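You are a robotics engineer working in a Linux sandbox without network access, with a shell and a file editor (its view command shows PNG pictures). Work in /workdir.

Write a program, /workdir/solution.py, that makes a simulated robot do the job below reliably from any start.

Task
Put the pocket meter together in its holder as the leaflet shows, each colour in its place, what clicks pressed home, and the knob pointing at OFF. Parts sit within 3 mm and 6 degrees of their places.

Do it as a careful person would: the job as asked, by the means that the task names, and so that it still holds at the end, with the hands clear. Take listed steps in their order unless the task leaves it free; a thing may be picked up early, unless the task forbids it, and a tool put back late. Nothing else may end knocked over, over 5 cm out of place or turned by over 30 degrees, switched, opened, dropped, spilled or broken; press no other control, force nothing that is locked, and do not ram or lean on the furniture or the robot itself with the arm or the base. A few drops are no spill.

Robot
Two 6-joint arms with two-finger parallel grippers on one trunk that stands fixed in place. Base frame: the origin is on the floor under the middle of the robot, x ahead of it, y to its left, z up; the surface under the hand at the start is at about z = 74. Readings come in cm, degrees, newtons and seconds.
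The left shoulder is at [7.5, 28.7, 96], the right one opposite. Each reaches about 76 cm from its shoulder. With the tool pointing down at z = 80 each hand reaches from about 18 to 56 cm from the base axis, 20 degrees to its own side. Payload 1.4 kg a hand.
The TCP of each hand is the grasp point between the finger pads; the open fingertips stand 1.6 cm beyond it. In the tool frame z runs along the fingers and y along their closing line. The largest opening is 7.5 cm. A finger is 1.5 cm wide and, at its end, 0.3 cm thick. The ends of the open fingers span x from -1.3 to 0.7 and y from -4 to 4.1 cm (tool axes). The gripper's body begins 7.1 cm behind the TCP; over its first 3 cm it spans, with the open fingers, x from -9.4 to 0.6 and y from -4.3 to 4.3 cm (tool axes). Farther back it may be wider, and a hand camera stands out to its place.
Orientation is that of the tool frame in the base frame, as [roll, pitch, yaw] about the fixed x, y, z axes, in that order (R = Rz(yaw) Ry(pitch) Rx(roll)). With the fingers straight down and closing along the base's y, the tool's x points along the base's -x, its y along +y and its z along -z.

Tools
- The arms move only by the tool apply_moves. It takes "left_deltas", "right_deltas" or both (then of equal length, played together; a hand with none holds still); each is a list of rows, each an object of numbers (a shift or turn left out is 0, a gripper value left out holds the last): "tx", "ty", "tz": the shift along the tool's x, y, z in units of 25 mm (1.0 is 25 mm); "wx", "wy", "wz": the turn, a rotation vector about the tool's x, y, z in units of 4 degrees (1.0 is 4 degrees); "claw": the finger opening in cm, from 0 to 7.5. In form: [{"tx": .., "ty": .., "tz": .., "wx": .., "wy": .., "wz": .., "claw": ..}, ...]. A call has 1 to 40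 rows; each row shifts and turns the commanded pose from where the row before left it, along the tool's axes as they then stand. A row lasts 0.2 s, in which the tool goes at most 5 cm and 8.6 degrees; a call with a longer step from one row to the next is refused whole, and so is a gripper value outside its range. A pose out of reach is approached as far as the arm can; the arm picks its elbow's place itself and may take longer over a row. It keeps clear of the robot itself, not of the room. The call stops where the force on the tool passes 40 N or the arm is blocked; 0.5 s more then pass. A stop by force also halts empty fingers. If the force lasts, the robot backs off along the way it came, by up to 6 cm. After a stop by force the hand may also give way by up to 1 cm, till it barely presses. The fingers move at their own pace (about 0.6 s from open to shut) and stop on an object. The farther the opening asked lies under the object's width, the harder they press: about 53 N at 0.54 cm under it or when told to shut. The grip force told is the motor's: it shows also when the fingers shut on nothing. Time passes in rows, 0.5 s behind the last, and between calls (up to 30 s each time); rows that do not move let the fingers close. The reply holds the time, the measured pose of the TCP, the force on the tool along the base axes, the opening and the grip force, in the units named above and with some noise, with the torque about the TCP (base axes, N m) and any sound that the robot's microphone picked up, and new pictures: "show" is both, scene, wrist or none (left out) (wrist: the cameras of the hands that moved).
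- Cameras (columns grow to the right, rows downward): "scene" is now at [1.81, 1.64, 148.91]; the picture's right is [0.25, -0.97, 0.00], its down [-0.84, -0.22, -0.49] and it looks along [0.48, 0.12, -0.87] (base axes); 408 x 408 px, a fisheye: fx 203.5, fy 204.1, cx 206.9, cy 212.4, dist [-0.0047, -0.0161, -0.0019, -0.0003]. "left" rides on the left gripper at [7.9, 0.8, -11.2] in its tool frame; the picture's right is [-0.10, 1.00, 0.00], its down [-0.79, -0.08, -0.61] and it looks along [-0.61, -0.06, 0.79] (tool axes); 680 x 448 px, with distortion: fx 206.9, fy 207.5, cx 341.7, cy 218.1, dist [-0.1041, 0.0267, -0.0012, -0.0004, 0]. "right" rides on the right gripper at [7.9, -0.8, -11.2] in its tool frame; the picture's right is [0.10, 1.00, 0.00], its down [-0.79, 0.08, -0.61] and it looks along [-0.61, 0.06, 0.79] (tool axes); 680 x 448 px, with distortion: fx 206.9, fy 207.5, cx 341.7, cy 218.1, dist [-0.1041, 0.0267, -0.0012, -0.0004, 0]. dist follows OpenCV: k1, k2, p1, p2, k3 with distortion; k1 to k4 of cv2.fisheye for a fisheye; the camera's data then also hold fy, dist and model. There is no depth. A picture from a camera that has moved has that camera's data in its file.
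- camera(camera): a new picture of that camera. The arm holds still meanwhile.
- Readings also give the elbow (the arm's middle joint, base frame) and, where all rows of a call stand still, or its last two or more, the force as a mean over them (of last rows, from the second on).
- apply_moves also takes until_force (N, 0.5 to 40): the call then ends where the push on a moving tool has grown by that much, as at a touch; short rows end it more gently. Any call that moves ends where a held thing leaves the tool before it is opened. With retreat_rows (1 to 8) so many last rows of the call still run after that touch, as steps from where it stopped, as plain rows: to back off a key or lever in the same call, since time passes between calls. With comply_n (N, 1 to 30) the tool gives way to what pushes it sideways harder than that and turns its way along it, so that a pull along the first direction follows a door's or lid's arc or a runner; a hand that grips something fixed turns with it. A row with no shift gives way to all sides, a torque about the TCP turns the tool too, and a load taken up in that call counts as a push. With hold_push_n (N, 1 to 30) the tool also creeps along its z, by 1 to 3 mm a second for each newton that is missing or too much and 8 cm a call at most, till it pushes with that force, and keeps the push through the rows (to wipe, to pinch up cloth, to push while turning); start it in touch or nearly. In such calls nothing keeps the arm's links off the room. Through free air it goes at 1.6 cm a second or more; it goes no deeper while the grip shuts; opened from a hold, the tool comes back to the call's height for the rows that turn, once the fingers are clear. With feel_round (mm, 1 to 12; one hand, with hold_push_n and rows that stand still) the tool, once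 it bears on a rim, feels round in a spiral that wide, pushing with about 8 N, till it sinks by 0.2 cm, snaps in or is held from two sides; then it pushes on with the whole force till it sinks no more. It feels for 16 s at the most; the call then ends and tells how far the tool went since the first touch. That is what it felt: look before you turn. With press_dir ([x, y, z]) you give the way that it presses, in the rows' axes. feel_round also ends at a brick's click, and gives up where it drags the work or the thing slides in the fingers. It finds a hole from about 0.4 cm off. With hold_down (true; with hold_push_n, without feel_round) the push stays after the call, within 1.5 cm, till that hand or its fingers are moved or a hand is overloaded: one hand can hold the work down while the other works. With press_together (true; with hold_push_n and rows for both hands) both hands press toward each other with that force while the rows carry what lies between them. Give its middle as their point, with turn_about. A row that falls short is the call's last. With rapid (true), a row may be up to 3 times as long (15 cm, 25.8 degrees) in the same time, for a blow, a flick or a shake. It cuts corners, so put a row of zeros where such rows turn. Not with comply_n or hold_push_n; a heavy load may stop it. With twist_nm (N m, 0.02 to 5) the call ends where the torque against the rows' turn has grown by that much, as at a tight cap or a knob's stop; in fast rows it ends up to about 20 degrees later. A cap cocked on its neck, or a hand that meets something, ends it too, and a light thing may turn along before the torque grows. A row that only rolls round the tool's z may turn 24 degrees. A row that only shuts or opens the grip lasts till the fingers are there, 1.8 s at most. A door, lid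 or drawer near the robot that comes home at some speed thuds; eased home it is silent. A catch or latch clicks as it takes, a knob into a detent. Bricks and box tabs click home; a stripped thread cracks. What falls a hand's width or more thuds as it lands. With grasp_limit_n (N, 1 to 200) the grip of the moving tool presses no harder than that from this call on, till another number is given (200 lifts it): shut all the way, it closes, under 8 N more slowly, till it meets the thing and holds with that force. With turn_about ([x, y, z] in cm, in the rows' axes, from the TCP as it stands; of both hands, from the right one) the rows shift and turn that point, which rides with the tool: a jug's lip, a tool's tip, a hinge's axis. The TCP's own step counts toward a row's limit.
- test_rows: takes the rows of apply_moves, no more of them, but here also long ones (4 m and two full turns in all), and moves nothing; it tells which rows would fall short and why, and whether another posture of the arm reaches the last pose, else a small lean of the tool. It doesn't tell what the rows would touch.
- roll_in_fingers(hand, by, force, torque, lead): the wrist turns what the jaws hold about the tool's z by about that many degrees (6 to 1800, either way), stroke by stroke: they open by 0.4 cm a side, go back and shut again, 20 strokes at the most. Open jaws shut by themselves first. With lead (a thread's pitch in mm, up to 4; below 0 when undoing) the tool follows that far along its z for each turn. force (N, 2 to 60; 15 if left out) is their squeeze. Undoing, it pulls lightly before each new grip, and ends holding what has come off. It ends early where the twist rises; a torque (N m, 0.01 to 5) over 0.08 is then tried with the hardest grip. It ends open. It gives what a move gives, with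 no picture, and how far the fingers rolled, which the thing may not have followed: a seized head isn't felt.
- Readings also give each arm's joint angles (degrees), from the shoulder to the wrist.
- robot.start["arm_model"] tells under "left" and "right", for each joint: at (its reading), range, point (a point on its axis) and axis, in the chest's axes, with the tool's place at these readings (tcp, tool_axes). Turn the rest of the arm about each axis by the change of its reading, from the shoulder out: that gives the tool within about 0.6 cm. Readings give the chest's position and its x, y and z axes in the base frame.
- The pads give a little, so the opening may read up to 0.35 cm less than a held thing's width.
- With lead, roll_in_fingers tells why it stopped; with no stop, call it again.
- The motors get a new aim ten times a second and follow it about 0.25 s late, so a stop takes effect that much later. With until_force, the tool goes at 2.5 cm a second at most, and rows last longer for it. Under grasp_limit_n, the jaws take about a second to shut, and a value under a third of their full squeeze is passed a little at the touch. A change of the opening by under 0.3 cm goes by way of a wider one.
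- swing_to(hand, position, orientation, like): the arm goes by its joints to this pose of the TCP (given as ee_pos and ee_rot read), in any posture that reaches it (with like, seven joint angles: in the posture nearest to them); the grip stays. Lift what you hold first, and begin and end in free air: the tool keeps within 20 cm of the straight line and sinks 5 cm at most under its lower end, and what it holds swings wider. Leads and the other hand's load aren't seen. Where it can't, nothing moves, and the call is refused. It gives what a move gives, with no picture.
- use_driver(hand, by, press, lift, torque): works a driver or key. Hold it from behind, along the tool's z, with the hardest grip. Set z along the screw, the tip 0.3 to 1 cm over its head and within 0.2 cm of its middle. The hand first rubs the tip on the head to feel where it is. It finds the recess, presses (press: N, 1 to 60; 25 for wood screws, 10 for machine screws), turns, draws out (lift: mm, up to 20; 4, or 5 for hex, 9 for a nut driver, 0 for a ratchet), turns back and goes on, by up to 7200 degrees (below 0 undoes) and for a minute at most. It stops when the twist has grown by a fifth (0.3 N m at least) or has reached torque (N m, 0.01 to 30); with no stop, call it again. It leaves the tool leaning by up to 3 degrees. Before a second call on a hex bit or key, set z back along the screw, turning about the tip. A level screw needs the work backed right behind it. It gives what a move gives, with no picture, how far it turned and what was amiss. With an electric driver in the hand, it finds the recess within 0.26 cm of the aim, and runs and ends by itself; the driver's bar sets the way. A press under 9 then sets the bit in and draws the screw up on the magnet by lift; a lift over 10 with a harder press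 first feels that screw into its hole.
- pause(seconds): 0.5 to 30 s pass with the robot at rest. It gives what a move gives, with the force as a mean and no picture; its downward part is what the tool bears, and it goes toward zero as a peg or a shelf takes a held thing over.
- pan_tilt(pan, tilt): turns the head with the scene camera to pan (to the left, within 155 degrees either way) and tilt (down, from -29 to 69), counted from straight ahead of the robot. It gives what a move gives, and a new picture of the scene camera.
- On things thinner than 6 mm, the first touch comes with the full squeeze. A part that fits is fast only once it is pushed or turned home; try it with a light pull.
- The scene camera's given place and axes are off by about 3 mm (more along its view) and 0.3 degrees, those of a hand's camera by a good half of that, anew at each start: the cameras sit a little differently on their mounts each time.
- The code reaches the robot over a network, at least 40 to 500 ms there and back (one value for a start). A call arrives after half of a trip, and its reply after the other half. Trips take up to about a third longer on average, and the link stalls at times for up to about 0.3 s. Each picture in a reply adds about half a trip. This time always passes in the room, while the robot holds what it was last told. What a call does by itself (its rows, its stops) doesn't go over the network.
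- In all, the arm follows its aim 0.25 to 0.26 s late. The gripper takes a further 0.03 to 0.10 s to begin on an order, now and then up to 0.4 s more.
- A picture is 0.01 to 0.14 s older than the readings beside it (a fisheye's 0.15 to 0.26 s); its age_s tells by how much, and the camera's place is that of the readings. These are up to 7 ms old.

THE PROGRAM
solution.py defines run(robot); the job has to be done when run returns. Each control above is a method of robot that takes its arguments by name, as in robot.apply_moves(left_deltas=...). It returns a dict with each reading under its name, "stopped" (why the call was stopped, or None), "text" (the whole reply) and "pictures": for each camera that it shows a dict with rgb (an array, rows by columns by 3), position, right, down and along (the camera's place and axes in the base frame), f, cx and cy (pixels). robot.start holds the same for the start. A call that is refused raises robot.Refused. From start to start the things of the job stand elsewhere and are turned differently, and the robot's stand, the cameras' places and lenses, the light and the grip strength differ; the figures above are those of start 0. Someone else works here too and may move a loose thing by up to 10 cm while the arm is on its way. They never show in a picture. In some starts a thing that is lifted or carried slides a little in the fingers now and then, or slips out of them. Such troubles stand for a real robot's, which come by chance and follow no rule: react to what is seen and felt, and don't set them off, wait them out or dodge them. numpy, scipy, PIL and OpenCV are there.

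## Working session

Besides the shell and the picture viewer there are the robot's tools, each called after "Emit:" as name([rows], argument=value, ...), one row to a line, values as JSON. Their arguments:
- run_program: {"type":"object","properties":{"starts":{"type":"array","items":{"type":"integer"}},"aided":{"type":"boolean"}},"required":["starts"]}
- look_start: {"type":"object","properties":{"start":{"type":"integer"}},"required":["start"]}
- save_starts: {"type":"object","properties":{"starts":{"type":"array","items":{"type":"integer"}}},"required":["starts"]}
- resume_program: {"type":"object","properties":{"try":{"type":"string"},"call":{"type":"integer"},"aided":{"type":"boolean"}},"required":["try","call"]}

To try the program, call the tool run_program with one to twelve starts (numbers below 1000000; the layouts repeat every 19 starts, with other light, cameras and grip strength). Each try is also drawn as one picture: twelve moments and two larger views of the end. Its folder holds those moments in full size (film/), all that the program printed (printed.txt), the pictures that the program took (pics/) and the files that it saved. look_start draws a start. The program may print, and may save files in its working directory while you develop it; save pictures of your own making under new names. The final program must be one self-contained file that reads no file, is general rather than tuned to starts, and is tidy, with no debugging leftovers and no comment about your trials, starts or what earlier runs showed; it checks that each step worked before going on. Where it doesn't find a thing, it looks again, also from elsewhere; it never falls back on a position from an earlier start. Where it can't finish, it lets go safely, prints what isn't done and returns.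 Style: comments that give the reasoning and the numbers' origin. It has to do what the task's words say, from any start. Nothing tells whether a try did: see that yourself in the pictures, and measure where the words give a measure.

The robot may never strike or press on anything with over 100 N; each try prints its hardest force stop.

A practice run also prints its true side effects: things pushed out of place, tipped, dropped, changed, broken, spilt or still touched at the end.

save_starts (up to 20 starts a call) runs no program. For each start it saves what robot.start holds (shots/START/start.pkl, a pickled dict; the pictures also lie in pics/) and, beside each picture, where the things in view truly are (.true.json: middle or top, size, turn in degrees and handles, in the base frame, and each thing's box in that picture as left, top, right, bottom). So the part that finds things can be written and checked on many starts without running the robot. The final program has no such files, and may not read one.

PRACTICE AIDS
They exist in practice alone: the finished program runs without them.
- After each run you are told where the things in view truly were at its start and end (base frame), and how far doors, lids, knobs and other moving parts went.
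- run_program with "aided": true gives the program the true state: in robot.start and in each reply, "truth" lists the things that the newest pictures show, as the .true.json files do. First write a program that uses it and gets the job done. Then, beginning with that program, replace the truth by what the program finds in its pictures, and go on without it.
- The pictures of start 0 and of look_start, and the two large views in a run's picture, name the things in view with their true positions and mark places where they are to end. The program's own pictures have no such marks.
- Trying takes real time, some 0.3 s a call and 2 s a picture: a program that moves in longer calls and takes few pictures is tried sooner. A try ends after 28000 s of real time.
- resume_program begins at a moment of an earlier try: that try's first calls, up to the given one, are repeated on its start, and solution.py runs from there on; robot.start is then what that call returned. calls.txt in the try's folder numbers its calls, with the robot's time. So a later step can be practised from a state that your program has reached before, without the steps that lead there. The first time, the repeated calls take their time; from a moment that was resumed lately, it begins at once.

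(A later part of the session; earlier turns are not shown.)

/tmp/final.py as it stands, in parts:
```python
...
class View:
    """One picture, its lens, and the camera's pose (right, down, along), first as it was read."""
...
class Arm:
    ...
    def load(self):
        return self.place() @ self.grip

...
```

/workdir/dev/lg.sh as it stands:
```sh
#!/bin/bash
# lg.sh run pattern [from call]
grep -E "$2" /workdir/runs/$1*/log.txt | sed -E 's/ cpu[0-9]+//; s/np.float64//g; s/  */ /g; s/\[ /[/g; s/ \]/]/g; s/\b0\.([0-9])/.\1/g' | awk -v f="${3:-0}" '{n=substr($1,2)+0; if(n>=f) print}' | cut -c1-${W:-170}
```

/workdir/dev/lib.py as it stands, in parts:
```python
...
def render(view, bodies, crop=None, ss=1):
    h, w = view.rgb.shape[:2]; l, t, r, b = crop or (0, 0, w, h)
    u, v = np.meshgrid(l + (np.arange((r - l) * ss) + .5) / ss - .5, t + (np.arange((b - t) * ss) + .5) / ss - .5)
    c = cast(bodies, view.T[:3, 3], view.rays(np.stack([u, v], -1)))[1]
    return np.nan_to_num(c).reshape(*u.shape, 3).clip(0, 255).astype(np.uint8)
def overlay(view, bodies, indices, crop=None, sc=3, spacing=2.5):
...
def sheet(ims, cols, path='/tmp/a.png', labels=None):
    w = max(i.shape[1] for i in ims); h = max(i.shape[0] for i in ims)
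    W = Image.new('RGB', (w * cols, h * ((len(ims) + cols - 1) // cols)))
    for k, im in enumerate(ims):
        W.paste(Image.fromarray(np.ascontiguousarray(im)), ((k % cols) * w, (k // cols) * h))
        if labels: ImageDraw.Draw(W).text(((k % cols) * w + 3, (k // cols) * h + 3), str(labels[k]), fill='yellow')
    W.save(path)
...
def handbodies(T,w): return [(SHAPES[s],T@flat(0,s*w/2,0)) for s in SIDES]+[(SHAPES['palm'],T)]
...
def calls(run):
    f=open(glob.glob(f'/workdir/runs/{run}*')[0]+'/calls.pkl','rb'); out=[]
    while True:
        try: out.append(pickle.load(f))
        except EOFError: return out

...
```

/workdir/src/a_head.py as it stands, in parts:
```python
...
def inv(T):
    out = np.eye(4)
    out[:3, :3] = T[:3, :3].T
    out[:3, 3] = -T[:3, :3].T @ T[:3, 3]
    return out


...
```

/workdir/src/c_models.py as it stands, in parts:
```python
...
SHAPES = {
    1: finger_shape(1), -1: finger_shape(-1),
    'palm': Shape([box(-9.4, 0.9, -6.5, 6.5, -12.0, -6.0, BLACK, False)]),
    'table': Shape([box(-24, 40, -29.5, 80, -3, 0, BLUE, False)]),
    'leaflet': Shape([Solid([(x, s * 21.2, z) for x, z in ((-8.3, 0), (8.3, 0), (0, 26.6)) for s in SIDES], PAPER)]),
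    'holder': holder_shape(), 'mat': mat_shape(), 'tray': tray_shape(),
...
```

View /tmp/a.png

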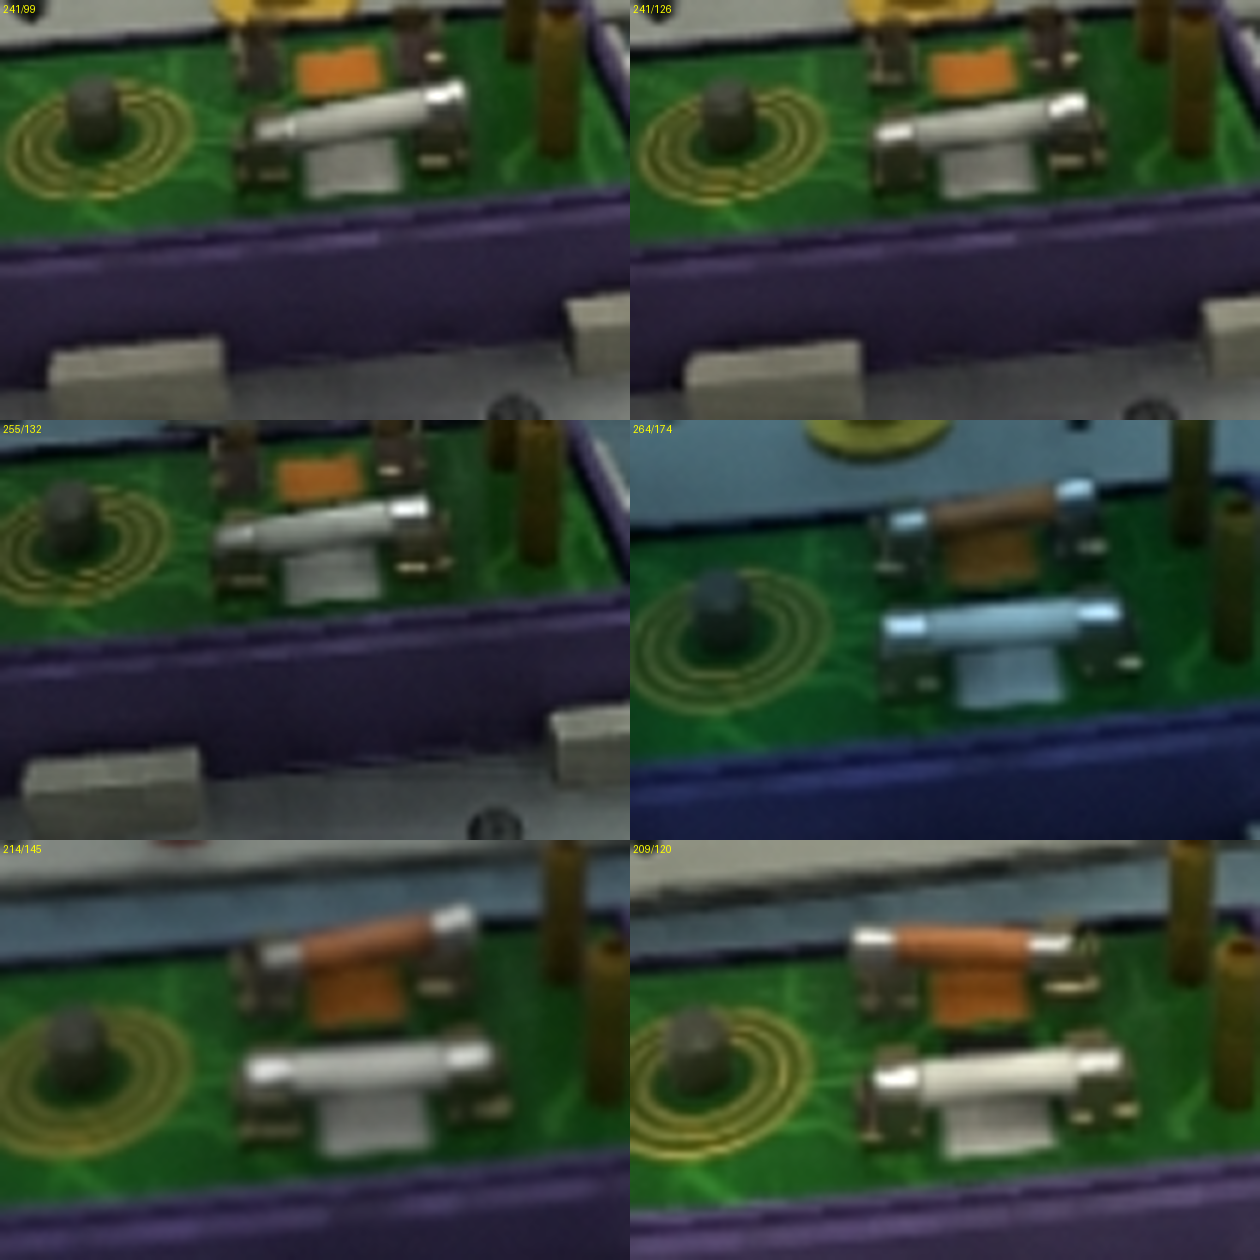

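```bash
cd /workdir && export OMP_NUM_THREADS=1 OPENBLAS_NUM_THREADS=1; grep -n camera runs/036_start224/calls.txt | awk '{print $1,$2}' | tr '\n' ' ' | cut -c1-600; echo; W=220 dev/lg.sh 036_start224 'look|load|trimmed|down' 70 | head -24; python - <<'EOF'
import pickle
f=open('/workdir/runs/036_start224/calls.pkl','rb')
while True:
    try: n,nm,k,r=pickle.load(f)
    except Exception: break
    if nm=='camera' and 70<n<160:
        tr={t['name']:t for t in r.get('truth') or []}
        print(n, [(k,tr[k]['centre'],tr[k].get('tilt'),tr[k].get('turn')) for k in ('white fuse','meter board') if k in tr], r.get('left_ee_pos'))
EOF
```

```text
5:5 9.1 7:7 11.8 9:9 15.6 11:11 19.3 14:14 30.1 16:16 32.7 18:18 37.0 20:20 40.0 24:24 52.4 26:26 55.0 35:35 66.9 38:38 76.2 40:40 78.4 42:42 80.0 45:45 86.5 50:50 93.0 53:53 98.4 55:55 100.7 58:58 104.3 61:61 109.5 63:63 111.9 65:65 113.7 67:67 115.4 69:69 118.6 72:72 122.6 75:75 127.5 77:77 129.9 84:84 138.7 87:87 144.3 89:89 146.5 91:91 148.3 94:94 153.0 96:96 155.2 101:101 161.2 104:104 166.1 106:106 168.3 108:108 170.7 111:111 176.3 113:113 178.5 115:115 181.0 126:126 195.8 135:135 207.8 137:137 210.5 140:140 215.3 142:142 217.4 145:145 221.3 148:148 226.8 155:155 237.7 157:157 243.2 160:

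[72 122s] look left doubt 2.0 score .72 off [.02 -.02 .01 .06 -.02 -.01] {}
[75 128s] look left doubt 4.37 score .75 off [-.14 .32 -.3 .6 .17 -.28] {}
[77 130s] look left doubt 1.93 score .73 off [0. .04 .01 .04 -.01 -.02] {'board': (.48, 226)}
[78 132s] down [.06 -.1 .1 -.25 -.06 -.19]
[81 136s] trimmed [.05 -.09 .02 -.19 -.01 -.19]
[84 139s] look left doubt 1.26 score .73 off [0. .02 -.01 -.03 .04 -.04] {'board': (.39, 162)}
[87 144s] look left doubt 3.85 score .74 off [-.08 -.02 -.01 .08 -.08 -.03] {}
[87 144s] load .5 [0. 0. -0. .06 -.03 .12] .48 [0. 0. -0. .29 -.64 .65] 
[89 146s] look left doubt 1.91 score .7 off [0. 0. 0. -0. -.05 -.03] {'board': (.47, 307)}
[89 146s] load .42 [0. -0. -0. -.06 -.02 -.13] .43 [0. 0. .01 -.37 -.06 -.84] 
[91 148s] look left doubt 1.13 score .7 off [-.01 -.02 -.01 -.03 .01 -.02] {'board': (.47, 315)}
[91 148s] load .41 [0. -0. -0. -.08 -.02 -.17] .4 [0. 0. 0. -.51 -.29 -1.15] 
[94 153s] look left doubt 6.65 score .68 off [.17 0. -.01 .04 -.43 .09] {'board': (.45, 308)}
[94 153s] load .49 [0. 0. -0. 0. -.04 0.] .49 [0. 0. .01 .06 -.1 .11] 
[96 155s] look left doubt 1.61 score .71 off [.01 .02 -0. .02 .01 .01] {'board': (.49, 324)}
[96 155s] load .43 [.01 -0. -0. -.03 -.05 -.07] .43 [.01 0. .01 -.21 -.18 -.5] 
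[101 161s] look left doubt 1.13 score .7 off [-0. -.01 .01 -.02 .02 -.02] {'board': (.49, 314)}
[101 161s] load .41 [0. 0. -0. .02 -.05 .03] .39 [0. 0. .01 .05 -.26 .09] 
[104 166s] look left doubt 6.66 score .67 off [.13 -0. -.03 -.02 -.36 .09] {'board': (.41, 305)}
[104 166s] load .43 [-0. 0. 0. .03 .03 .05] .43 [-.01 0. -.01 .08 .05 .15] 
[106 168s] look left doubt 1.61 score .57 off [.02 .01 0. .01 .02 .14] {'board': (.15, 308)}
[106 168s] look left doubt 1.61 score .57 off [.02 .01 0. .01 .03 .14] {'board': (.15, 308)}
[106 168s] load .28 [0. -0. -0. 0. -.02 0.] .29 [0. 0. 0. -.4 -.46 -.95] 
[108 171s] look left doubt 1.13 score .54 off [-0. .01 -.02 .04 .01 -.08] {'board': (.07, 307)}
72 [('white fuse', [32.7, -2.4, 75.9], 0, None), ('meter board', [48.5, 13.1, 77.9], 0, None)] None
75 [('white fuse', [32.7, -2.4, 75.9], 0, None), ('meter board', [48.5, 13.1, 77.9], 0, None)] None
77 [('white fuse', [32.7, -2.4, 75.9], 0, None), ('meter board', [48.5, 13.1, 77.9], 0, None)] None
84 [('white fuse', [32.7, -2.4, 76.0], 7, None), ('meter board', [48.5, 13.1, 77.9], 0, None)] None
87 [('white fuse', [45.4, 14.4, 81.8], 6, None), ('meter board', [48.5, 13.1, 77.9], 0, None)] None
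89 [('white fuse', [45.7, 14.3, 78.2], 5, None), ('meter board', [48.5, 13.1, 77.9], 0, None)] None
91 [('white fuse', [45.7, 14.3, 78.2], 5, None), ('meter board', [48.5, 13.1, 77.9], 0, None)] None
94 [('white fuse', [45.8, 14.3, 77.8], 5, None), ('meter board', [48.5, 13.1, 77.9], 0, None)] None
96 [('white fuse', [45.5, 14.4, 78.5], 5, None), ('meter board', [48.5, 13.1, 77.9], 0, None)] None
101 [('white fuse', [45.6, 14.3, 78.5], 5, None), ('meter board', [48.5, 13.1, 77.9], 0, None)] None
104 [('white fuse', [45.4, 14.3, 77.8], 5, None), ('meter board', [48.5, 13.0, 77.9], 0, None)] None
106 [('white fuse', [45.3, 14.4, 78.4], 5, None), ('meter board', [48.5, 13.1, 78.3], 3, None)] None
108 [('white fuse', [45.5, 14.3, 78.5], 5, None), ('meter board', [48.6, 13.0, 78.3], 3, None)] None
111 [('white fuse', [45.4, 14.3, 77.8], 5, None), ('meter board', [48.5, 13.0, 77.9], 0, None)] None
113 [('white fuse', [45.2, 14.4, 78.8], 5, None), ('meter board', [48.4, 13.1, 78.5], 8, None)] None
115 [('white fuse', [45.4, 14.3, 78.3], 5, None), ('meter board', [48.6, 13.1, 78.1], 5, None)] None
126 [('white fuse', [45.5, 14.3, 78.3], 5, None), ('meter board', [48.6, 13.0, 78.1], 5, None)] None
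135 [('white fuse', [45.7, 14.2, 78.4], 6, None), ('meter board', [48.6, 13.0, 78.1], 5, None)] None
137 [('white fuse', [45.6, 14.4, 78.7], 10, None), ('meter board', [48.6, 13.1, 78.1], 5, None)] None
140 [('white fuse', [45.5, 14.4, 78.1], 10, None), ('meter board', [48.6, 13.1, 78.1], 5, None)] None
142 [('white fuse', [45.5, 14.4, 78.8], 10, None), ('meter board', [48.5, 13.2, 78.6], 11, None)] None
145 [('white fuse', [45.6, 14.4, 78.9], 10, None), ('meter board', [48.6, 13.1, 78.6], 10, None)] None
148 [('white fuse', [45.8, 14.3, 78.1], 10, None), ('meter board', [48.6, 13.1, 78.1], 5, None)] None
155 [('white fuse', [45.8, 14.6, 77.9], 21, None), ('meter board', [48.6, 13.3, 78.2], 6, None)] None
157 [('white fuse', [45.8, 14.6, 77.9], 21, None), ('meter board', [48.6, 13.3, 78.2], 6, None)] None
```

```bash
cd /workdir && export OMP_NUM_THREADS=1 OPENBLAS_NUM_THREADS=1; cat dev/replay.py; cat dev/t_fv.py; cat dev/lib.py | head -60
```

```text
# replay.py RUN : runs the present sources on the recorded replies; saves what each look saw
exec(open('/workdir/dev/lib.py').read())
import copy
run=sys.argv[1]; cs=calls(run); P=pictures(run); d=glob.glob(f'/workdir/runs/{run}*')[0]
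class Fake:
    Refused=ValueError
    def __init__(s):
        s.start=cs[0][3]; s.n=0; s.t=0
        for c in ('left','right','scene'): s.start['pictures'][c]=loadpic(f'{d}/pics/000_{c}.png')
    def __getattr__(s,name):
        def call(**kw):
            s.n+=1; n,nm,k,r=cs[s.n]; assert nm==name and n<int(os.environ.get('UPTO',9999)),(n,nm,name)
            if n in P: r['pictures']={P[n][0]:P[n][1]}
            return r
        return call
REC=Fake(); out={}
def log(*a):
    t=' '.join(str(round(x,2) if isinstance(x,float) else x) for x in a)
    if len(sys.argv)>2 and re.search(sys.argv[2],t) and REC.n>=int((sys.argv+[0])[3]): print(REC.n,re.sub(' +',' ',t).replace('0.','.')[:170])
look=Bench.look
def mylook(self,arm,push=0):
    v=look(self,arm,push)
    if v: out[REC.n]=dict(side=arm.side,motors=arm.motors,angles=arm.angles,push=push,errors=arm.errors,T=v.T,rgb=v.rgb.clip(0,255).astype(np.uint8),pic={k:x for k,x in P[REC.n][1].items() if k!='rgb'},mount=arm.mount,width=arm.width,held=arm.held and arm.held.name,grip=arm.grip,things={k:(t.T,t.seated) for k,t in self.things.items()})
    return v
Bench.look=mylook
bias={m[1]:np.array(m[2].split(),float) for m in re.finditer(r'BIAS (.*?) \[(.*?)\]',open(d+'/log.txt').read())} if os.path.exists(d+'/log.txt') else {}
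ins=Job.insert
Job.insert=lambda job,name,plan,offset: ins(job,name,plan,bias.pop(name) if plan.final and name in bias else offset)
try:
    job=Job(REC); job.survey()
    for name in PARTS: job.fit(name)
except Exception as e: print(repr(e))
pickle.dump(out,open(f'/tmp/looks_{run}.pkl','wb')); print(run,len(out))
# t_fv.py RUN n... : rectified views of the fuses, with the seat's outline beside
exec(open('/workdir/dev/lib.py').read())
L=pickle.load(open(f'/tmp/looks_{sys.argv[1]}.pkl','rb')); ims=[]; ns=[int(a) for a in sys.argv[2:]]
for n in ns:
    l=L[n]; v=View({**l['pic'],'rgb':l['rgb']}); v.T=l['T']; B=l['things']['board'][0]
    c=apply(B,(-3.4,0,.8)); e=v.T[:3,3]; z=(c-e)/norm(c-e); x=np.cross(z,-DOWN); x/=norm(x); y=np.cross(z,x)
    s=np.linspace(-2.8,2.8,330); P=c+s[None,:,None]*x+s[:,None,None]*y
    im=cv2.remap(v.rgb,v.project(P).astype(np.float32),None,cv2.INTER_CUBIC).clip(0,255).astype(np.uint8)
    b=[(SHAPES[k],T) for k,(T,sd) in l['things'].items() if k not in FUSES]+[(SHAPES[f],B@PARTS[f].seat) for f in FUSES]
    r=(P-e).reshape(-1,3); r/=np.linalg.norm(r,axis=1)[:,None]
    ims.append((im,np.nan_to_num(cast(b,e,r)[1]).reshape(330,330,3).clip(0,255).astype(np.uint8)))
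sheet([a for a,_ in ims]+[b for _,b in ims],len(ns),labels=ns*2)
import glob, pickle, json, sys
import os
for f in sorted(glob.glob(os.environ.get('SRC','/workdir/src')+'/[a-z]_*.py')): exec(compile(open(f).read(), f, 'exec'))
np.set_printoptions(suppress=True, linewidth=200, precision=3)
from PIL import Image, ImageDraw
def loadpic(path):
    p = json.load(open(path[:-4] + '.json')); p['rgb'] = np.array(Image.open(path).convert('RGB')); return p
def render(view, bodies, crop=None, ss=1):
    h, w = view.rgb.shape[:2]; l, t, r, b = crop or (0, 0, w, h)
    u, v = np.meshgrid(l + (np.arange((r - l) * ss) + .5) / ss - .5, t + (np.arange((b - t) * ss) + .5) / ss - .5)
    c = cast(bodies, view.T[:3, 3], view.rays(np.stack([u, v], -1)))[1]
    return np.nan_to_num(c).reshape(*u.shape, 3).clip(0, 255).astype(np.uint8)
def overlay(view, bodies, indices, crop=None, sc=3, spacing=2.5):
    h, w = view.rgb.shape[:2]; l, t, r, b = crop or (0, 0, w, h)
    im = cv2.warpAffine(view.rgb.astype(np.uint8), np.array([[sc, 0, (.5 - l) * sc - .5], [0, sc, (.5 - t) * sc - .5]]), ((r - l) * sc, (b - t) * sc), flags=cv2.INTER_CUBIC)
    for i in indices:
        tr = Trace(view, bodies, i); tr.measure(bodies[i][1], 2); m = tr.misses(bodies[i][1])
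        for p, wt, mm in zip(tr.pixels, tr.weight, m):
            q = ((p - [l, t] + .5) * sc - .5) * 16
            cv2.circle(im, (int(q[0]), int(q[1])), 14, (0, 255, 0) if wt > .3 and abs(mm) < .6 else (255, 255, 0) if wt > .3 else (255, 0, 0), -1, cv2.LINE_AA, 4)
    return im[::-1, ::-1] if not view.fisheye else im
def sheet(ims, cols, path='/tmp/a.png', labels=None):
    w = max(i.shape[1] for i in ims); h = max(i.shape[0] for i in ims)
    W = Image.new('RGB', (w * cols, h * ((len(ims) + cols - 1) // cols)))
    for k, im in enumerate(ims):
        W.paste(Image.fromarray(np.ascontiguousarray(im)), ((k % cols) * w, (k // cols) * h))
        if labels: ImageDraw.Draw(W).text(((k % cols) * w + 3, (k // cols) * h + 3), str(labels[k]), fill='yellow')
    W.save(path)
def ortho(view, T, xr, yr, z, ppc=60, grid=True):
    """top view of plane z in frame T: X up, Y left"""
    xs = np.arange(xr[1], xr[0], -1 / ppc); ys = np.arange(yr[1], yr[0], -1 / ppc)
    Y, X = np.meshgrid(ys, xs)
    px = view.project(apply(T, np.stack([X, Y, np.full_like(X, z)], -1)))
    im = cv2.remap(view.rgb, px.astype(np.float32), None, cv2.INTER_CUBIC).clip(0, 255).astype(np.uint8)
    if grid:
        for x in range(int(np.ceil(xr[0])), int(xr[1]) + 1):
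            for y in range(int(np.ceil(yr[0])), int(yr[1]) + 1):
                cv2.drawMarker(im, (int(round((yr[1] - y) * ppc)), int(round((xr[1] - x) * ppc))), (0, 255, 255) if x and y else (255, 0, 0), cv2.MARKER_CROSS, 7)
    return im
def tool(r,side):
    T=np.eye(4); T[:3,:3]=Rotation.from_euler('xyz',r[side+'_ee_rot'],degrees=True).as_matrix(); T[:3,3]=r[side+'_ee_pos']; return T
def handbodies(T,w): return [(SHAPES[s],T@flat(0,s*w/2,0)) for s in SIDES]+[(SHAPES['palm'],T)]
def mount_of(r,side):
    v=View(r['pictures'][side]); v.T=inv(tool(r,side))@v.T
    b=handbodies(np.eye(4),r[side+'_gripper_width'])+[(SHAPES['table'],pose((-20,-15,12),(180,0,0)))]
    fit_view(v,b,[0,1],(.2,.2,.2,.2,.2,.2),rounds=((6,4),(3,2,2)),spacing=2)
    return v.T
NAMES={'meter board':'board','display block':'display','switch rotor':'rotor','block battery':'battery','meter front shell':'front shell','range knob':'knob','black socket collar':'black collar','red socket collar':'red collar','parts board':'mat','meter back shell':'holder'}
def truth_poses(things):
    out={}
    for t in things:
        n=NAMES.get(t['name'],t['name'])
        if n in SHAPES: out[n]=flat(*t['centre'][:2],74 if n in('mat','holder') else t['foot_top_z'][0],t['yaw']+90)
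    return out
def start_truth(st):
    out={}
    for c in ('left','right','scene'): out.update(truth_poses(json.load(open(f'/workdir/shots/{st%19}/pics/000_{c}.true.json'))['things']))
    return out

def calls(run):
```

```bash
cd /workdir && cat src/d_vision.py
```

```text
# ---------------------------------------------------------------- pictures

# Brightness and two colour differences; these weigh more, as shade and glare change them less.
CHANNELS = np.array([[0.33, 0.34, 0.33], [0.8, -0.8, 0.0], [-0.4, -0.4, 0.8]], np.float32)
DAMPED = np.array([0.5, 1, 1], np.float32)
ACROSS = np.arange(-3.75, 4, 0.5)       # where, in pixels, an edge's expected profile is sampled


class View:
    """One picture, its lens, and the camera's pose (right, down, along), first as it was read."""

    def __init__(self, picture):
        self.rgb = np.asarray(picture['rgb'], np.float32)
        self.image = self.rgb @ CHANNELS.T
        self.focal = np.array([picture['f'], picture.get('fy', picture['f'])])
        self.centre = np.array([picture['cx'], picture['cy']])
        self.dist = np.asarray(picture['dist'], float)
        self.fisheye = picture['model'] == 'fisheye'
        self.T = np.eye(4)
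        self.T[:3, :3] = Rotation.from_matrix(np.c_[picture['right'], picture['down'], picture['along']]).as_matrix()
        self.T[:3, 3] = picture['position']
        self.riders = []        # (shape, pose in the camera's frame) of what moves with the camera
        self.shade = None

    def riding(self):
        return [(shape, self.T @ T) for shape, T in self.riders]

    def balance(self, bodies, about):
        """Takes out exposure and colour cast, going by what should be seen within 18 cm of a point."""
        steps = np.linspace(-18, 18, 25)
        points = about + np.array([(x, y, 0) for x in steps for y in steps])
        pixels = self.project(points)
        pixels = pixels[self.shows(pixels)]
        if len(pixels) > 40:
            _, colours, which = cast(bodies + self.riding(), self.T[:3, 3], self.rays(pixels))
            bright = (which < len(bodies)) & (np.nan_to_num(colours).min(1) > 75)
            if bright.sum() > 20:
                self.rgb = self.rgb / np.median(self.sample(self.rgb, pixels[None])[0, bright] / colours[bright], axis=0)
                self.rgb = self.rgb.astype(np.float32)
                self.image = self.rgb @ CHANNELS.T

    def bend(self, n):
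        x, y = n[..., 0], n[..., 1]
        r2 = x * x + y * y
        if self.fisheye:
            angle = np.arctan(np.sqrt(r2) + 1e-9)
            return n * (angle * np.polyval([*self.dist[::-1], 1], angle ** 2) / (np.sqrt(r2) + 1e-9))[..., None]
        k1, k2, p1, p2, k3 = self.dist
        scale = 1 + r2 * (k1 + r2 * (k2 + r2 * k3))
        return np.stack([x * scale + 2 * p1 * x * y + p2 * (r2 + 2 * x * x),
                         y * scale + 2 * p2 * x * y + p1 * (r2 + 2 * y * y)], -1)

    def project(self, points):
        local = apply(inv(self.T), points)
        return self.bend(local[..., :2] / np.maximum(local[..., 2:], 0.05)) * self.focal + self.centre

    def rays(self, pixels):
        K = np.array([[self.focal[0], 0, self.centre[0]], [0, self.focal[1], self.centre[1]], [0, 0, 1]])
        pixels = np.asarray(pixels, float).reshape(-1, 1, 2)
        if self.fisheye:
            n = cv2.fisheye.undistortPoints(pixels, K, self.dist)
        else:
            n = cv2.undistortPointsIter(pixels, K, self.dist, None, None, (cv2.TERM_CRITERIA_COUNT, 15, 0))
        rays = np.c_[n.reshape(-1, 2), np.ones(len(n))] @ self.T[:3, :3].T
        return rays / np.linalg.norm(rays, axis=1)[:, None]

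    def on_level(self, pixels, z):
        rays = self.rays(pixels)
        return self.T[:3, 3] + rays * ((z - self.T[2, 3]) / rays[:, 2])[:, None]

    def shows(self, pixels, margin=4):
        """Inside the picture, and not in the hand cameras' far corners, which are smeared."""
        size = np.array(self.rgb.shape[1::-1])
        return ((pixels > margin) & (pixels < size - 1 - margin)).all(-1) \
            & (np.linalg.norm((pixels - self.centre) / self.focal, axis=-1) < 1.45)

    def sample(self, image, pixels):
        """Values at a two-dimensional array of pixels."""
        return cv2.remap(image, pixels.astype(np.float32), None, cv2.INTER_LINEAR, borderMode=cv2.BORDER_REPLICATE)


class Trace:
    """Points on those edges of bodies[index] that a view should show, each with the change of
    colour that is expected across it."""

    def __init__(self, view, bodies, index):
        shape, T = bodies[index]
        eye = view.T[:3, 3]
        a, b, n1, n2 = shape.edges.transpose(1, 0, 2)
        to_eye = apply(inv(T), eye) - a
        front1, front2 = (to_eye * n1).sum(1) > 0, (to_eye * n2).sum(1) > 0
        outline_or_crease = (front1 != front2) | (front1 & ((n1 * n2).sum(1) < 0.8))
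        length = np.linalg.norm(b - a, axis=1) * view.focal[0] / np.linalg.norm(to_eye, axis=1)
        ends = np.cumsum(length * outline_or_crease)
        spacing = max(1.5, np.sqrt(ends[-1]) / 12)      # pixels; big things need no dense trace
        marks = np.arange(spacing / 2, ends[-1], spacing)
        edge = np.searchsorted(ends, marks)
        points = b[edge] + (a - b)[edge] * ((ends[edge] - marks) / length[edge])[:, None]
        world = apply(T, points)
        pixels = view.project(world)
        along = view.project(apply(T, points + 1e-3 * (b - a)[edge])) - pixels
        normal = np.c_[-along[:, 1], along[:, 0]] / (np.linalg.norm(along, axis=1)[:, None] + 1e-12)
        distance = np.linalg.norm(world - eye, axis=1)
        keep = np.flatnonzero(view.shows(pixels))
        keep = keep[cast(bodies, eye, (world[keep] - eye) / distance[keep, None])[0] > distance[keep] - 0.03]
        self.profile = np.zeros((0, len(ACROSS) - 1, 3))
        if len(keep):
            spots = pixels[keep, None] + normal[keep, None] * ACROSS[:, None]
            colours = cast(bodies, eye, view.rays(spots), view.shade)[1].reshape(len(keep), -1, 3)
            self.profile = np.nan_to_num(np.diff(colours @ CHANNELS.T, axis=1))
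        clear = np.linalg.norm(self.profile[:, len(ACROSS) // 2 - 1], axis=1) > 12
        keep, self.profile = keep[clear], self.profile[clear]
        self.view, self.points, self.normal, self.pixels = view, points[keep], normal[keep], pixels[keep]
        self.edge = edge[keep]; self.solid = shape.owner[self.edge]  #DBG

    def respond(self, T, reach):
        """Slides each expected profile across its edge, in half pixels to +-reach. Gives the shifts
        and how strongly the picture answers (1: just as expected)."""
        shifts = np.arange(-2 * reach, 2 * reach + 1) / 2
        self.pixels = self.view.project(apply(T, self.points))
        if not len(self.points):
            return shifts, np.zeros((0, len(shifts)))
        steps = np.arange(ACROSS[0] - reach, ACROSS[-1] + reach + 0.1, 0.5)
        seen = self.view.sample(self.view.image, self.pixels[:, None] + self.normal[:, None] * steps[:, None])
        taps = self.profile * np.exp(-0.5 * ((ACROSS[1:] - 0.25) / 2.0) ** 2)[:, None]

        def slide(change):
            windows = np.lib.stride_tricks.sliding_window_view(change, taps.shape[1], axis=1)
            return gaussian_filter1d(np.einsum('nsck,nkc->ns', windows, taps), 1.0, axis=1, mode='nearest')

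        # The same done to the expected profile, blurred as the lens does (about 0.8 px), gives the
        # answer's proper height, and how far neighbouring edges pull its peak aside.
        ideal = slide(gaussian_filter1d(np.pad(self.profile, ((0, 0), (4, 4), (0, 0))), 1.6, axis=1))
        self.strength = np.sqrt(np.maximum(ideal[:, 4], 1e-6))
        self.pull = 0.5 * peak_between(ideal[:, 3], ideal[:, 4], ideal[:, 5])
        return shifts, slide(np.diff(seen, axis=1)) / self.strength[:, None] ** 2

    def measure(self, T, reach):
        """Finds each edge within reach: sets where it lies along its normal, and its weight."""
        shifts, answer = self.respond(T, reach)
        self.found = self.weight = self.answer = np.zeros(len(answer))
        if not len(answer):
            return
        inner = answer[:, 1:-1]
        peaks = (inner > answer[:, :-2]) & (inner >= answer[:, 2:])
        merit = np.where(peaks, np.minimum(inner, 1.0 + 0.1 * inner) * np.exp(-(shifts[1:-1] / reach) ** 2), 0)
        best, rows = merit.argmax(1) + 1, np.arange(len(answer))
        shift = shifts[best] + 0.5 * peak_between(*(answer[rows, best + k] for k in (-1, 0, 1))) - self.pull
        self.found = (self.pixels * self.normal).sum(1) + shift
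        self.answer = np.where(merit.max(1) > 0, answer[rows, best], 0)
        # Edges of under about 30 grey levels (strength 13) count for less; so do weak answers.
        self.weight = np.clip(self.answer * self.strength / 13, 0, 1) ** 2 * np.clip(self.answer * 3 - 0.45, 0, 1)

    def misses(self, T):
        return self.found - (self.view.project(apply(T, self.points)) * self.normal).sum(1)

    def slopes(self, T, about):
        """Pixels along each normal for a shift (cm) of the body and a turn (degrees) about a point."""
        world = apply(T, self.points)
        pixels = self.view.project(world)
        shift = np.stack([((self.view.project(world + 1e-3 * e) - pixels) * self.normal).sum(1) / 1e-3
                          for e in np.eye(3)], 1)
        return np.c_[shift, np.radians(np.cross(world - about, shift))]

    def score(self, T):
        """The share of the expected edges that the picture shows within about half a pixel."""
        self.measure(T, 2)
        if len(self.points) < 6:
            return 0.0
        weight = np.minimum(self.strength / 20, 1)
        good = np.clip(self.answer * 2, 0, 1) * np.exp(-0.5 * (self.misses(T) / 0.7) ** 2)
        return float(good @ weight / weight.sum())


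def peak_between(left, middle, right):
    """The top of a parabola through three values, in steps from the middle one."""
    return np.clip(0.5 * (right - left) / np.maximum(2 * middle - left - right, 1e-9), -1.5, 1.5)


class Thing:
    """Something of known shape, with its pose and the covariance of that (cm, degrees)."""

    def __init__(self, name, T, sigma=(1e-3,) * 6):
        self.name, self.shape, self.T = name, SHAPES[name], T
        self.spread = np.diag(np.square(sigma))
        if name in ROUND:
            self.spread[5, 5] = 1e-6
        self.score, self.points = 0.0, 0        # how well the last picture showed it, on how many edge points
        self.trust = 0.0                        # how clearly it was found: 0.8 will do, 1.2 is beyond doubt
        self.seated = self.clicked = self.missed = False

    def proof(self):
        """The score, marked down where much of the thing is hidden: a few edges match anywhere.
        From 15 cm a small part shows 35 points or more for each cm of its radius."""
        return self.score * min(1, self.points / (33 * min(self.shape.radius, 1.5))) ** 2


def bodies_of(things):
    return [(thing.shape, thing.T) for thing in things]


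def adjust(view, things, scenery, camera=None, rounds=((6, 4), (3, 2, 2))):
    """Fits things to their edges by robust least squares, each held to its pose by its spread, and
    the view too if camera gives a pose and a spread for it. Sets new poses, spreads and scores."""
    movers = things + [view] * bool(camera)
    priors = [(thing.T, thing.spread) for thing in things] + [camera] * bool(camera)
    stiff = block_diag(*[np.linalg.inv(spread) for _, spread in priors])
    for reaches in rounds:
        bodies = bodies_of(things + scenery) + view.riding()
        traces = [Trace(view, bodies, i) for i in range(len(things))]
        for reach in reaches:
            for trace, thing in zip(traces, things):
                trace.measure(thing.T, reach)
            J = block_diag(*[trace.slopes(thing.T, thing.T[:3, 3]) for trace, thing in zip(traces, things)])
            if camera:
                J = np.c_[J, -np.vstack([trace.slopes(thing.T, view.T[:3, 3]) for trace, thing in zip(traces, things)])]
            miss = np.concatenate([trace.misses(thing.T) for trace, thing in zip(traces, things)])
            weight = np.concatenate([trace.weight for trace in traces])
            off = np.concatenate([gap(mover.T, T) for mover, (T, _) in zip(movers, priors)])
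            step = np.zeros(len(off))
            for width in np.geomspace(reach, max(0.4, reach / 6), 6):
                # Neighbouring points err together, so each counts as if it were good to 0.6 px only.
                w = weight / (1 + ((miss - J @ step) / width) ** 2) ** 2 / 0.6 ** 2
                information = J.T @ (J * w[:, None]) + stiff
                step = np.linalg.solve(information, J.T @ (w * miss) - stiff @ off)
            for mover, own in zip(movers, step.reshape(-1, 6)):
                mover.T = nudge(mover.T, own)
    spread = np.linalg.inv(information)
    for i, mover in enumerate(movers):
        mover.spread = spread[6 * i:6 * i + 6, 6 * i:6 * i + 6]
    for trace, thing in zip(traces, things):
        thing.score, thing.points = trace.score(thing.T), len(trace.points)


def misfit(view, bodies, around):
    """How badly the bodies' colours match the picture, over a grid that covers some points."""
    pixels = view.project(around)
    steps = [np.linspace(low, high, 50) for low, high in zip(pixels.min(0), pixels.max(0))]
    pixels = np.stack(np.meshgrid(*steps), -1).reshape(-1, 2)
    colours = cast(bodies + view.riding(), view.T[:3, 3], view.rays(pixels))[1] @ CHANNELS.T
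    apart = np.linalg.norm((view.sample(view.image, pixels[None])[0] - colours) * DAMPED, axis=1)
    return np.nansum(np.minimum(apart, 80) * view.shows(pixels))


def hunt(view, known, shape, turns, centre, reach):
    """Looks within reach of a point for spots that the shape, turned in one of the given ways,
    explains better than the known bodies do. Gives (merit, pose), best first; the pose is only
    known up to a shift along the line of sight."""
    eye = view.T[:3, 3]
    distance = norm(centre - eye)
    cell = max(0.8 * distance / view.focal[0], shape.radius / 22)
    half = int((shape.radius + shape.size[2] * 0.5) / cell) + 3
    span = int(reach / cell)
    steps = cell * np.arange(-span - half, span + half + 1)
    grid = centre + np.stack(np.meshgrid(steps, steps, [0], indexing='ij'), -1)[:, :, 0]
    rays = (grid - eye) / np.linalg.norm(grid - eye, axis=-1, keepdims=True)
    pixels = view.project(grid)
    depth, expected, _ = cast(known + view.riding(), eye, rays.reshape(-1, 3))
    depth = depth.reshape(grid.shape[:2])
    usable = view.shows(pixels) & (depth > 0.6 * np.linalg.norm(grid - eye, axis=-1))
    if shape.size[2] < 10:      # only tall things show against the unknown room
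        usable &= np.isfinite(depth)
    seen, expected = view.sample(view.rgb, pixels), np.nan_to_num(expected, nan=128).reshape(grid.shape)
    if shape.radius < 4:
        # Shade and glare are what a small thing's surroundings have in common; hidden spots vote both ways.
        light = np.where(usable[..., None], 100 * seen / (expected + 1), 100 + 50 * (-1) ** np.arange(len(grid))[:, None])
        seen = seen * 100 / cv2.medianBlur(light.clip(55, 160).astype(np.uint8), 4 * half + 1)
    seen = seen @ CHANNELS.T * DAMPED
    unexplained = np.linalg.norm(seen - expected @ CHANNELS.T * DAMPED, axis=-1)
    palette = np.unique([s.colour * shade for s in shape.solids for shade in (1, 0.6)], axis=0) @ CHANNELS.T * DAMPED
    apart = np.linalg.norm(seen - palette[:, None, None], axis=-1)
    gains = ((unexplained - apart) / (unexplained + apart + 6) * usable).astype(np.float32)     # 6: the grain
    promise = cv2.blur(np.maximum(gains.max(0), 0), (max(2, int(shape.size[:2].min() / cell)),) * 2)

    # The shape looks about the same all over a tile that is a third of the distance wide.
    found = []
    tiles = np.array_split(np.arange(half, half + 2 * span + 1), int(6 * reach / distance) + 1)
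    for rows, columns in ((r, c) for r in tiles for c in tiles):
        if promise[np.ix_(rows, columns)].max() < 0.12:
            continue
        i, j = rows[len(rows) // 2], columns[len(columns) // 2]
        window = np.s_[rows[0] - half:rows[-1] + half + 1, columns[0] - half:columns[-1] + half + 1]
        patch = rays[i - half:i + half + 1, j - half:j + half + 1]
        for turn in turns:
            colours = cast([(shape, pose(grid[i, j]) @ turn @ pose(-shape.middle))], eye, patch.reshape(-1, 3))[1]
            inside = np.isfinite(colours[:, 0]).reshape(patch.shape[:2]).astype(np.float32)
            nearest = np.linalg.norm(np.nan_to_num(colours) @ CHANNELS.T * DAMPED - palette[:, None], axis=-1).argmin(0)
            masks = {k: inside * (nearest == k).reshape(inside.shape) for k in np.unique(nearest[inside.ravel() > 0])}
            # Each colour should gain where the shape has it, and lose just outside the outline.
            outside = 1 - cv2.dilate(inside, np.ones((3, 3)))
            rims = {k: cv2.blur(mask, (7, 7)) * outside for k, mask in masks.items()}
            rim_size = sum(rim.sum() for rim in rims.values())
            merit = sum(cv2.matchTemplate(gains[k][window], masks[k] / inside.sum() - 0.6 * rims[k] / rim_size, cv2.TM_CCORR)
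                        for k in masks)
            for a, b in np.argwhere((merit >= cv2.dilate(merit, np.ones((7, 7)))) & (merit > 0.2)):
                found.append((float(merit[a, b]), pose(grid[rows[a], columns[b]]) @ turn @ pose(-shape.middle)))
    return sorted(found, key=lambda entry: -entry[0])
```

```bash
cd /workdir && export OMP_NUM_THREADS=1 OPENBLAS_NUM_THREADS=1; UPTO=160 python dev/replay.py 036_start224 'review seated|CAME' 90; cat > dev/t_ov.py <<'EOF'
# t_ov.py RUN cx cy half n... : picture | model render | edge overlay of board and load
exec(open('/workdir/dev/lib.py').read())
L=pickle.load(open(f'/tmp/looks_{sys.argv[1]}.pkl','rb')); cx,cy,h=map(int,sys.argv[2:5]); ns=[int(a) for a in sys.argv[5:]]; A=[];B=[];C=[]
cx,cy=680-cx,448-cy; crop=(cx-h,cy-h,cx+h,cy+h); sc=max(1,round(200/h))
for n in ns:
    l=L[n]; v=View({**l['pic'],'rgb':l['rgb']}); v.T=l['T']; tl=l['T']@inv(l['mount'])
    names=list(l['things']); b=[(SHAPES[k],T) for k,(T,sd) in l['things'].items()]
    idx=[i for i,k in enumerate(names) if k not in ('table','leaflet')]
    if l['held']: idx.append(len(b)); b.append((SHAPES[l['held']],tl@l['grip']))
    b+=handbodies(tl,l['width'])
    A.append(overlay(v,b,[],crop,sc)); B.append(render(v,b,crop,sc)[::-1,::-1]); C.append(overlay(v,b,idx,crop,sc))
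sheet(A+B+C,len(ns),labels=ns*3)
EOF
python dev/t_ov.py 036_start224 340 255 66 77 84 91 106
```

```text
91 review seated board .47 .47 [-.009 -.002 .019 -.067 -.267 .013]
94 review seated board .45 .46 [-.009 -.004 .013 -.273 -.246 -.043]
96 review seated board .49 .49 [-.02 .007 .027 -.127 -.305 .091]
101 review seated board .49 .47 [-.032 .003 .016 -.078 -.135 .025]
104 review seated board .41 .42 [-.089 -.02 .084 -.349 -.114 -.45 ]
106 review seated board .15 .48 [-.115 .018 .375 1.185 2.196 -.194]
108 review seated board .07 .49 [-.028 -.038 .418 2.081 2.544 -.289]
111 review seated board .41 .45 [-.106 -.017 .06 -.289 -.104 -.358]
113 review seated board .17 .46 [-.083 .186 .513 4.776 1.428 -.021]
115 review seated board .22 .49 [ .069 .077 .208 3.828 -.369 .096]
126 review seated board .26 .5 [ .064 .049 .239 4.214 -.43 .106]
135 review seated board .25 .52 [ .038 .038 .227 4.539 -.212 .195]
137 review seated board .47 .51 [ .063 .012 -.049 .247 -.074 -.281]
140 review seated board .49 .52 [ .056 -.003 -.048 .255 -.15 -.157]
142 review seated board .14 .35 [-.01 .186 .256 1.383 .112 .57 ]
145 review seated board .16 .3 [-.096 .13 .321 1.536 -.066 .812]
157 review seated white fuse .27 .35 [ .009 .016 -.089 -.024 -.395 -.344]
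AssertionError((160, 'camera', 'camera'))
036_start224 49
```

View /tmp/a.png

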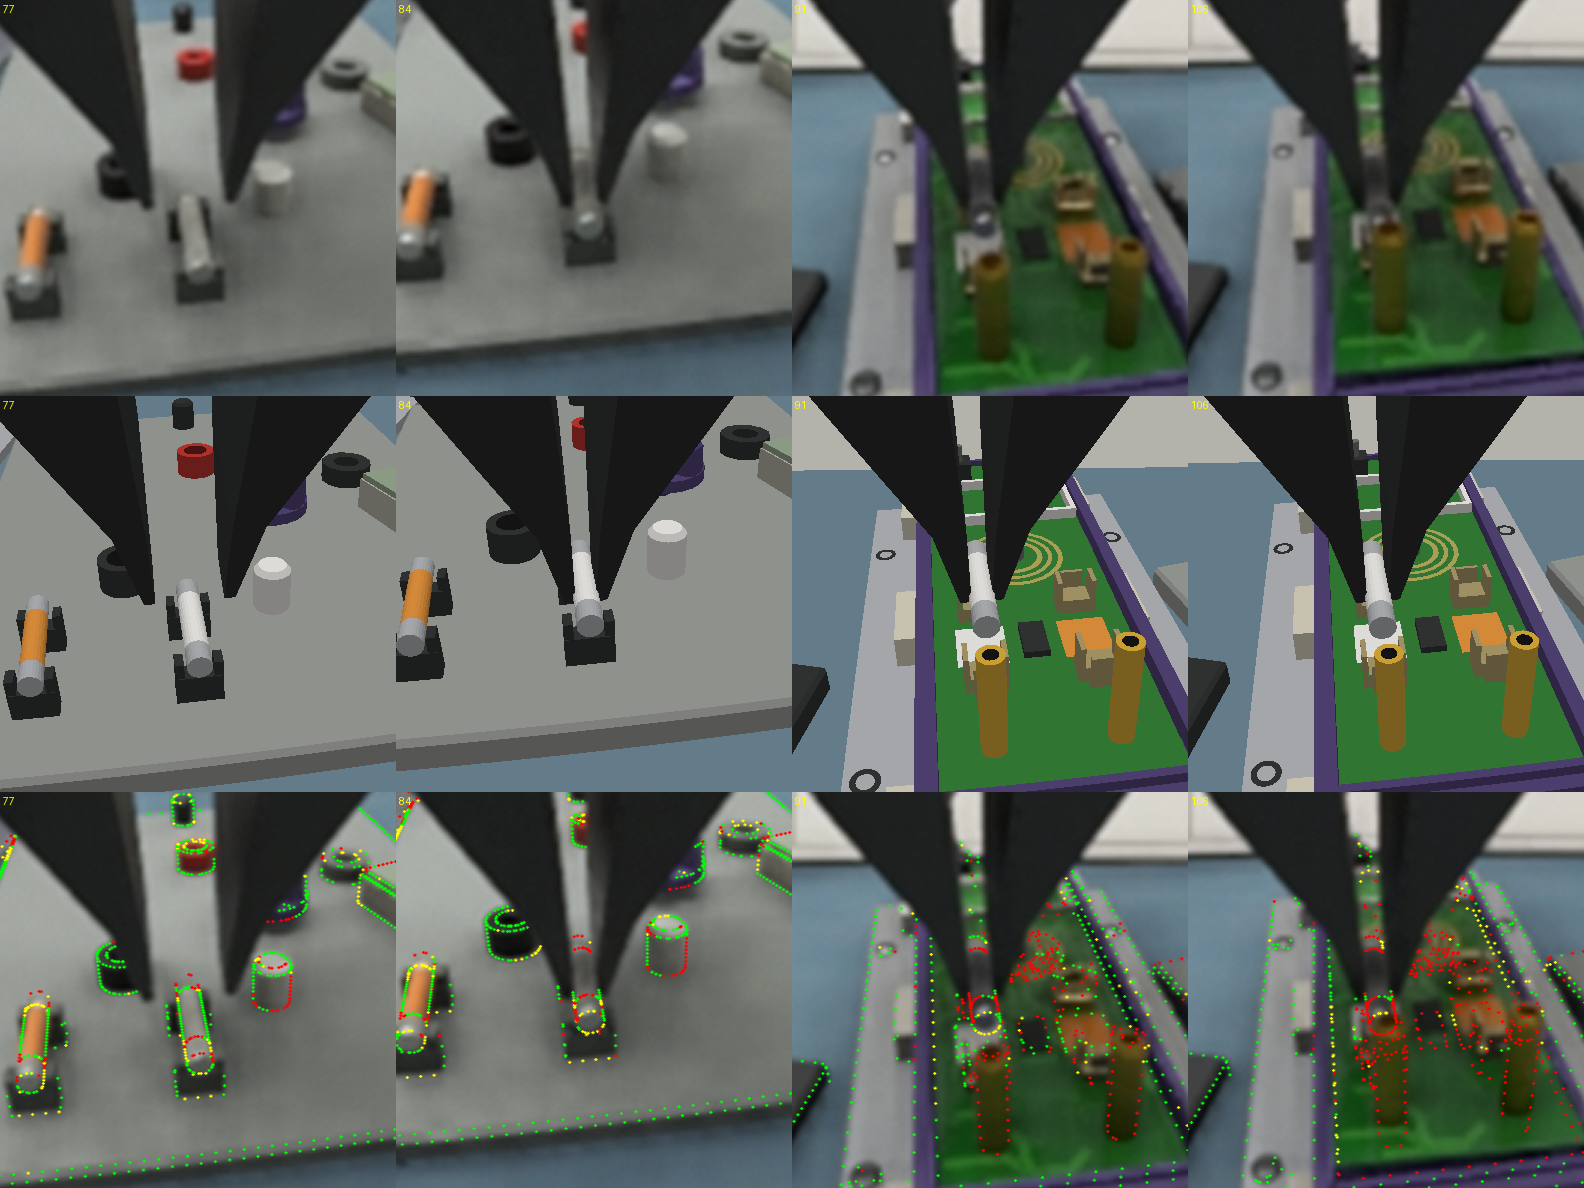

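```bash
cd /workdir && export OMP_NUM_THREADS=1 OPENBLAS_NUM_THREADS=1; cat dev/t_fz.py; ls /tmp/looks_* ; ls -d runs/035* runs/036*; sed -n 60,90p dev/lib.py
```

```text
# t_fz.py RUN : free fits of both fuses against the board in every later look
exec(open('/workdir/dev/lib.py').read())
L=pickle.load(open(f'/tmp/looks_{sys.argv[1]}.pkl','rb')); out={n:[] for n in FUSES}
for n,l in L.items():
    if not all(f in l['things'] and l['things'][f][1] for f in FUSES) or l['held']=='front shell' or l['things'].get('front shell',(0,1))[1]: continue
    v=View({**l['pic'],'rgb':l['rgb']}); v.T=l['T']; v.riders=[(s,inv(l['mount'])@T) for s,T in hand_bodies(l['width'])]
    th={k:Thing(k,T) for k,(T,s) in l['things'].items()}
    for f in FUSES:
        seat=th['board'].T@PARTS[f].seat
        if abs(yaw_of(inv(seat)@th[f].T))>90: seat=seat@flat(0,0,0,180)
        t=Thing(f,seat,(.1,.02,.3,.01,4,.3)); adjust(v,[t],[x for k,x in th.items() if k!=f],rounds=((4,3),(2,2)))
        if t.points>45 and t.score>.6: out[f].append(np.r_[gap(t.T,seat)[[0,2,4]],t.score])
for f in FUSES: a=np.array(out[f]); print(f,len(a),'x z pitch score: median',np.median(a,0),'sd',a.std(0))
/tmp/looks_018_start23.pkl
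/tmp/looks_018_start27.pkl
/tmp/looks_019.pkl
/tmp/looks_025_start165.pkl
/tmp/looks_026_start154.pkl
/tmp/looks_028_start163.pkl
/tmp/looks_028_start166.pkl
/tmp/looks_029_start182.pkl
/tmp/looks_031_start205.pkl
/tmp/looks_032_start209.pkl
/tmp/looks_032_start213.pkl
/tmp/looks_035_start209.pkl
/tmp/looks_035_start214.pkl
/tmp/looks_035_start216.pkl
/tmp/looks_035_start241.pkl
/tmp/looks_035_start255.pkl
/tmp/looks_035_start264.pkl
/tmp/looks_036_start224.pkl
runs/035_start209
runs/035_start214
runs/035_start216
runs/035_start241
runs/035_start255
runs/035_start264
runs/036_start186
runs/036_start214
runs/036_start224
runs/036_start243
runs/036_start249
runs/036_start251
runs/036_start255
runs/036_start264
def calls(run):
    f=open(glob.glob(f'/workdir/runs/{run}*')[0]+'/calls.pkl','rb'); out=[]
    while True:
        try: out.append(pickle.load(f))
        except EOFError: return out

def log(*a): print(*[round(x,2) if isinstance(x,float) else x for x in a])
def pictures(run):
    """call number -> (camera, picture) of a run"""
    d=glob.glob(f'/workdir/runs/{run}*')[0]; fs=[f for f in sorted(glob.glob(d+'/pics/*.png')) if '/000_' not in f]; out={}; k=0
    for n,name,kw,r in calls(run)[1:]:
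        for c in (r.get('pictures') or {}):
            assert fs[k].endswith(c+'.png'); out[n]=(c,loadpic(fs[k])); k+=1
    return out
```

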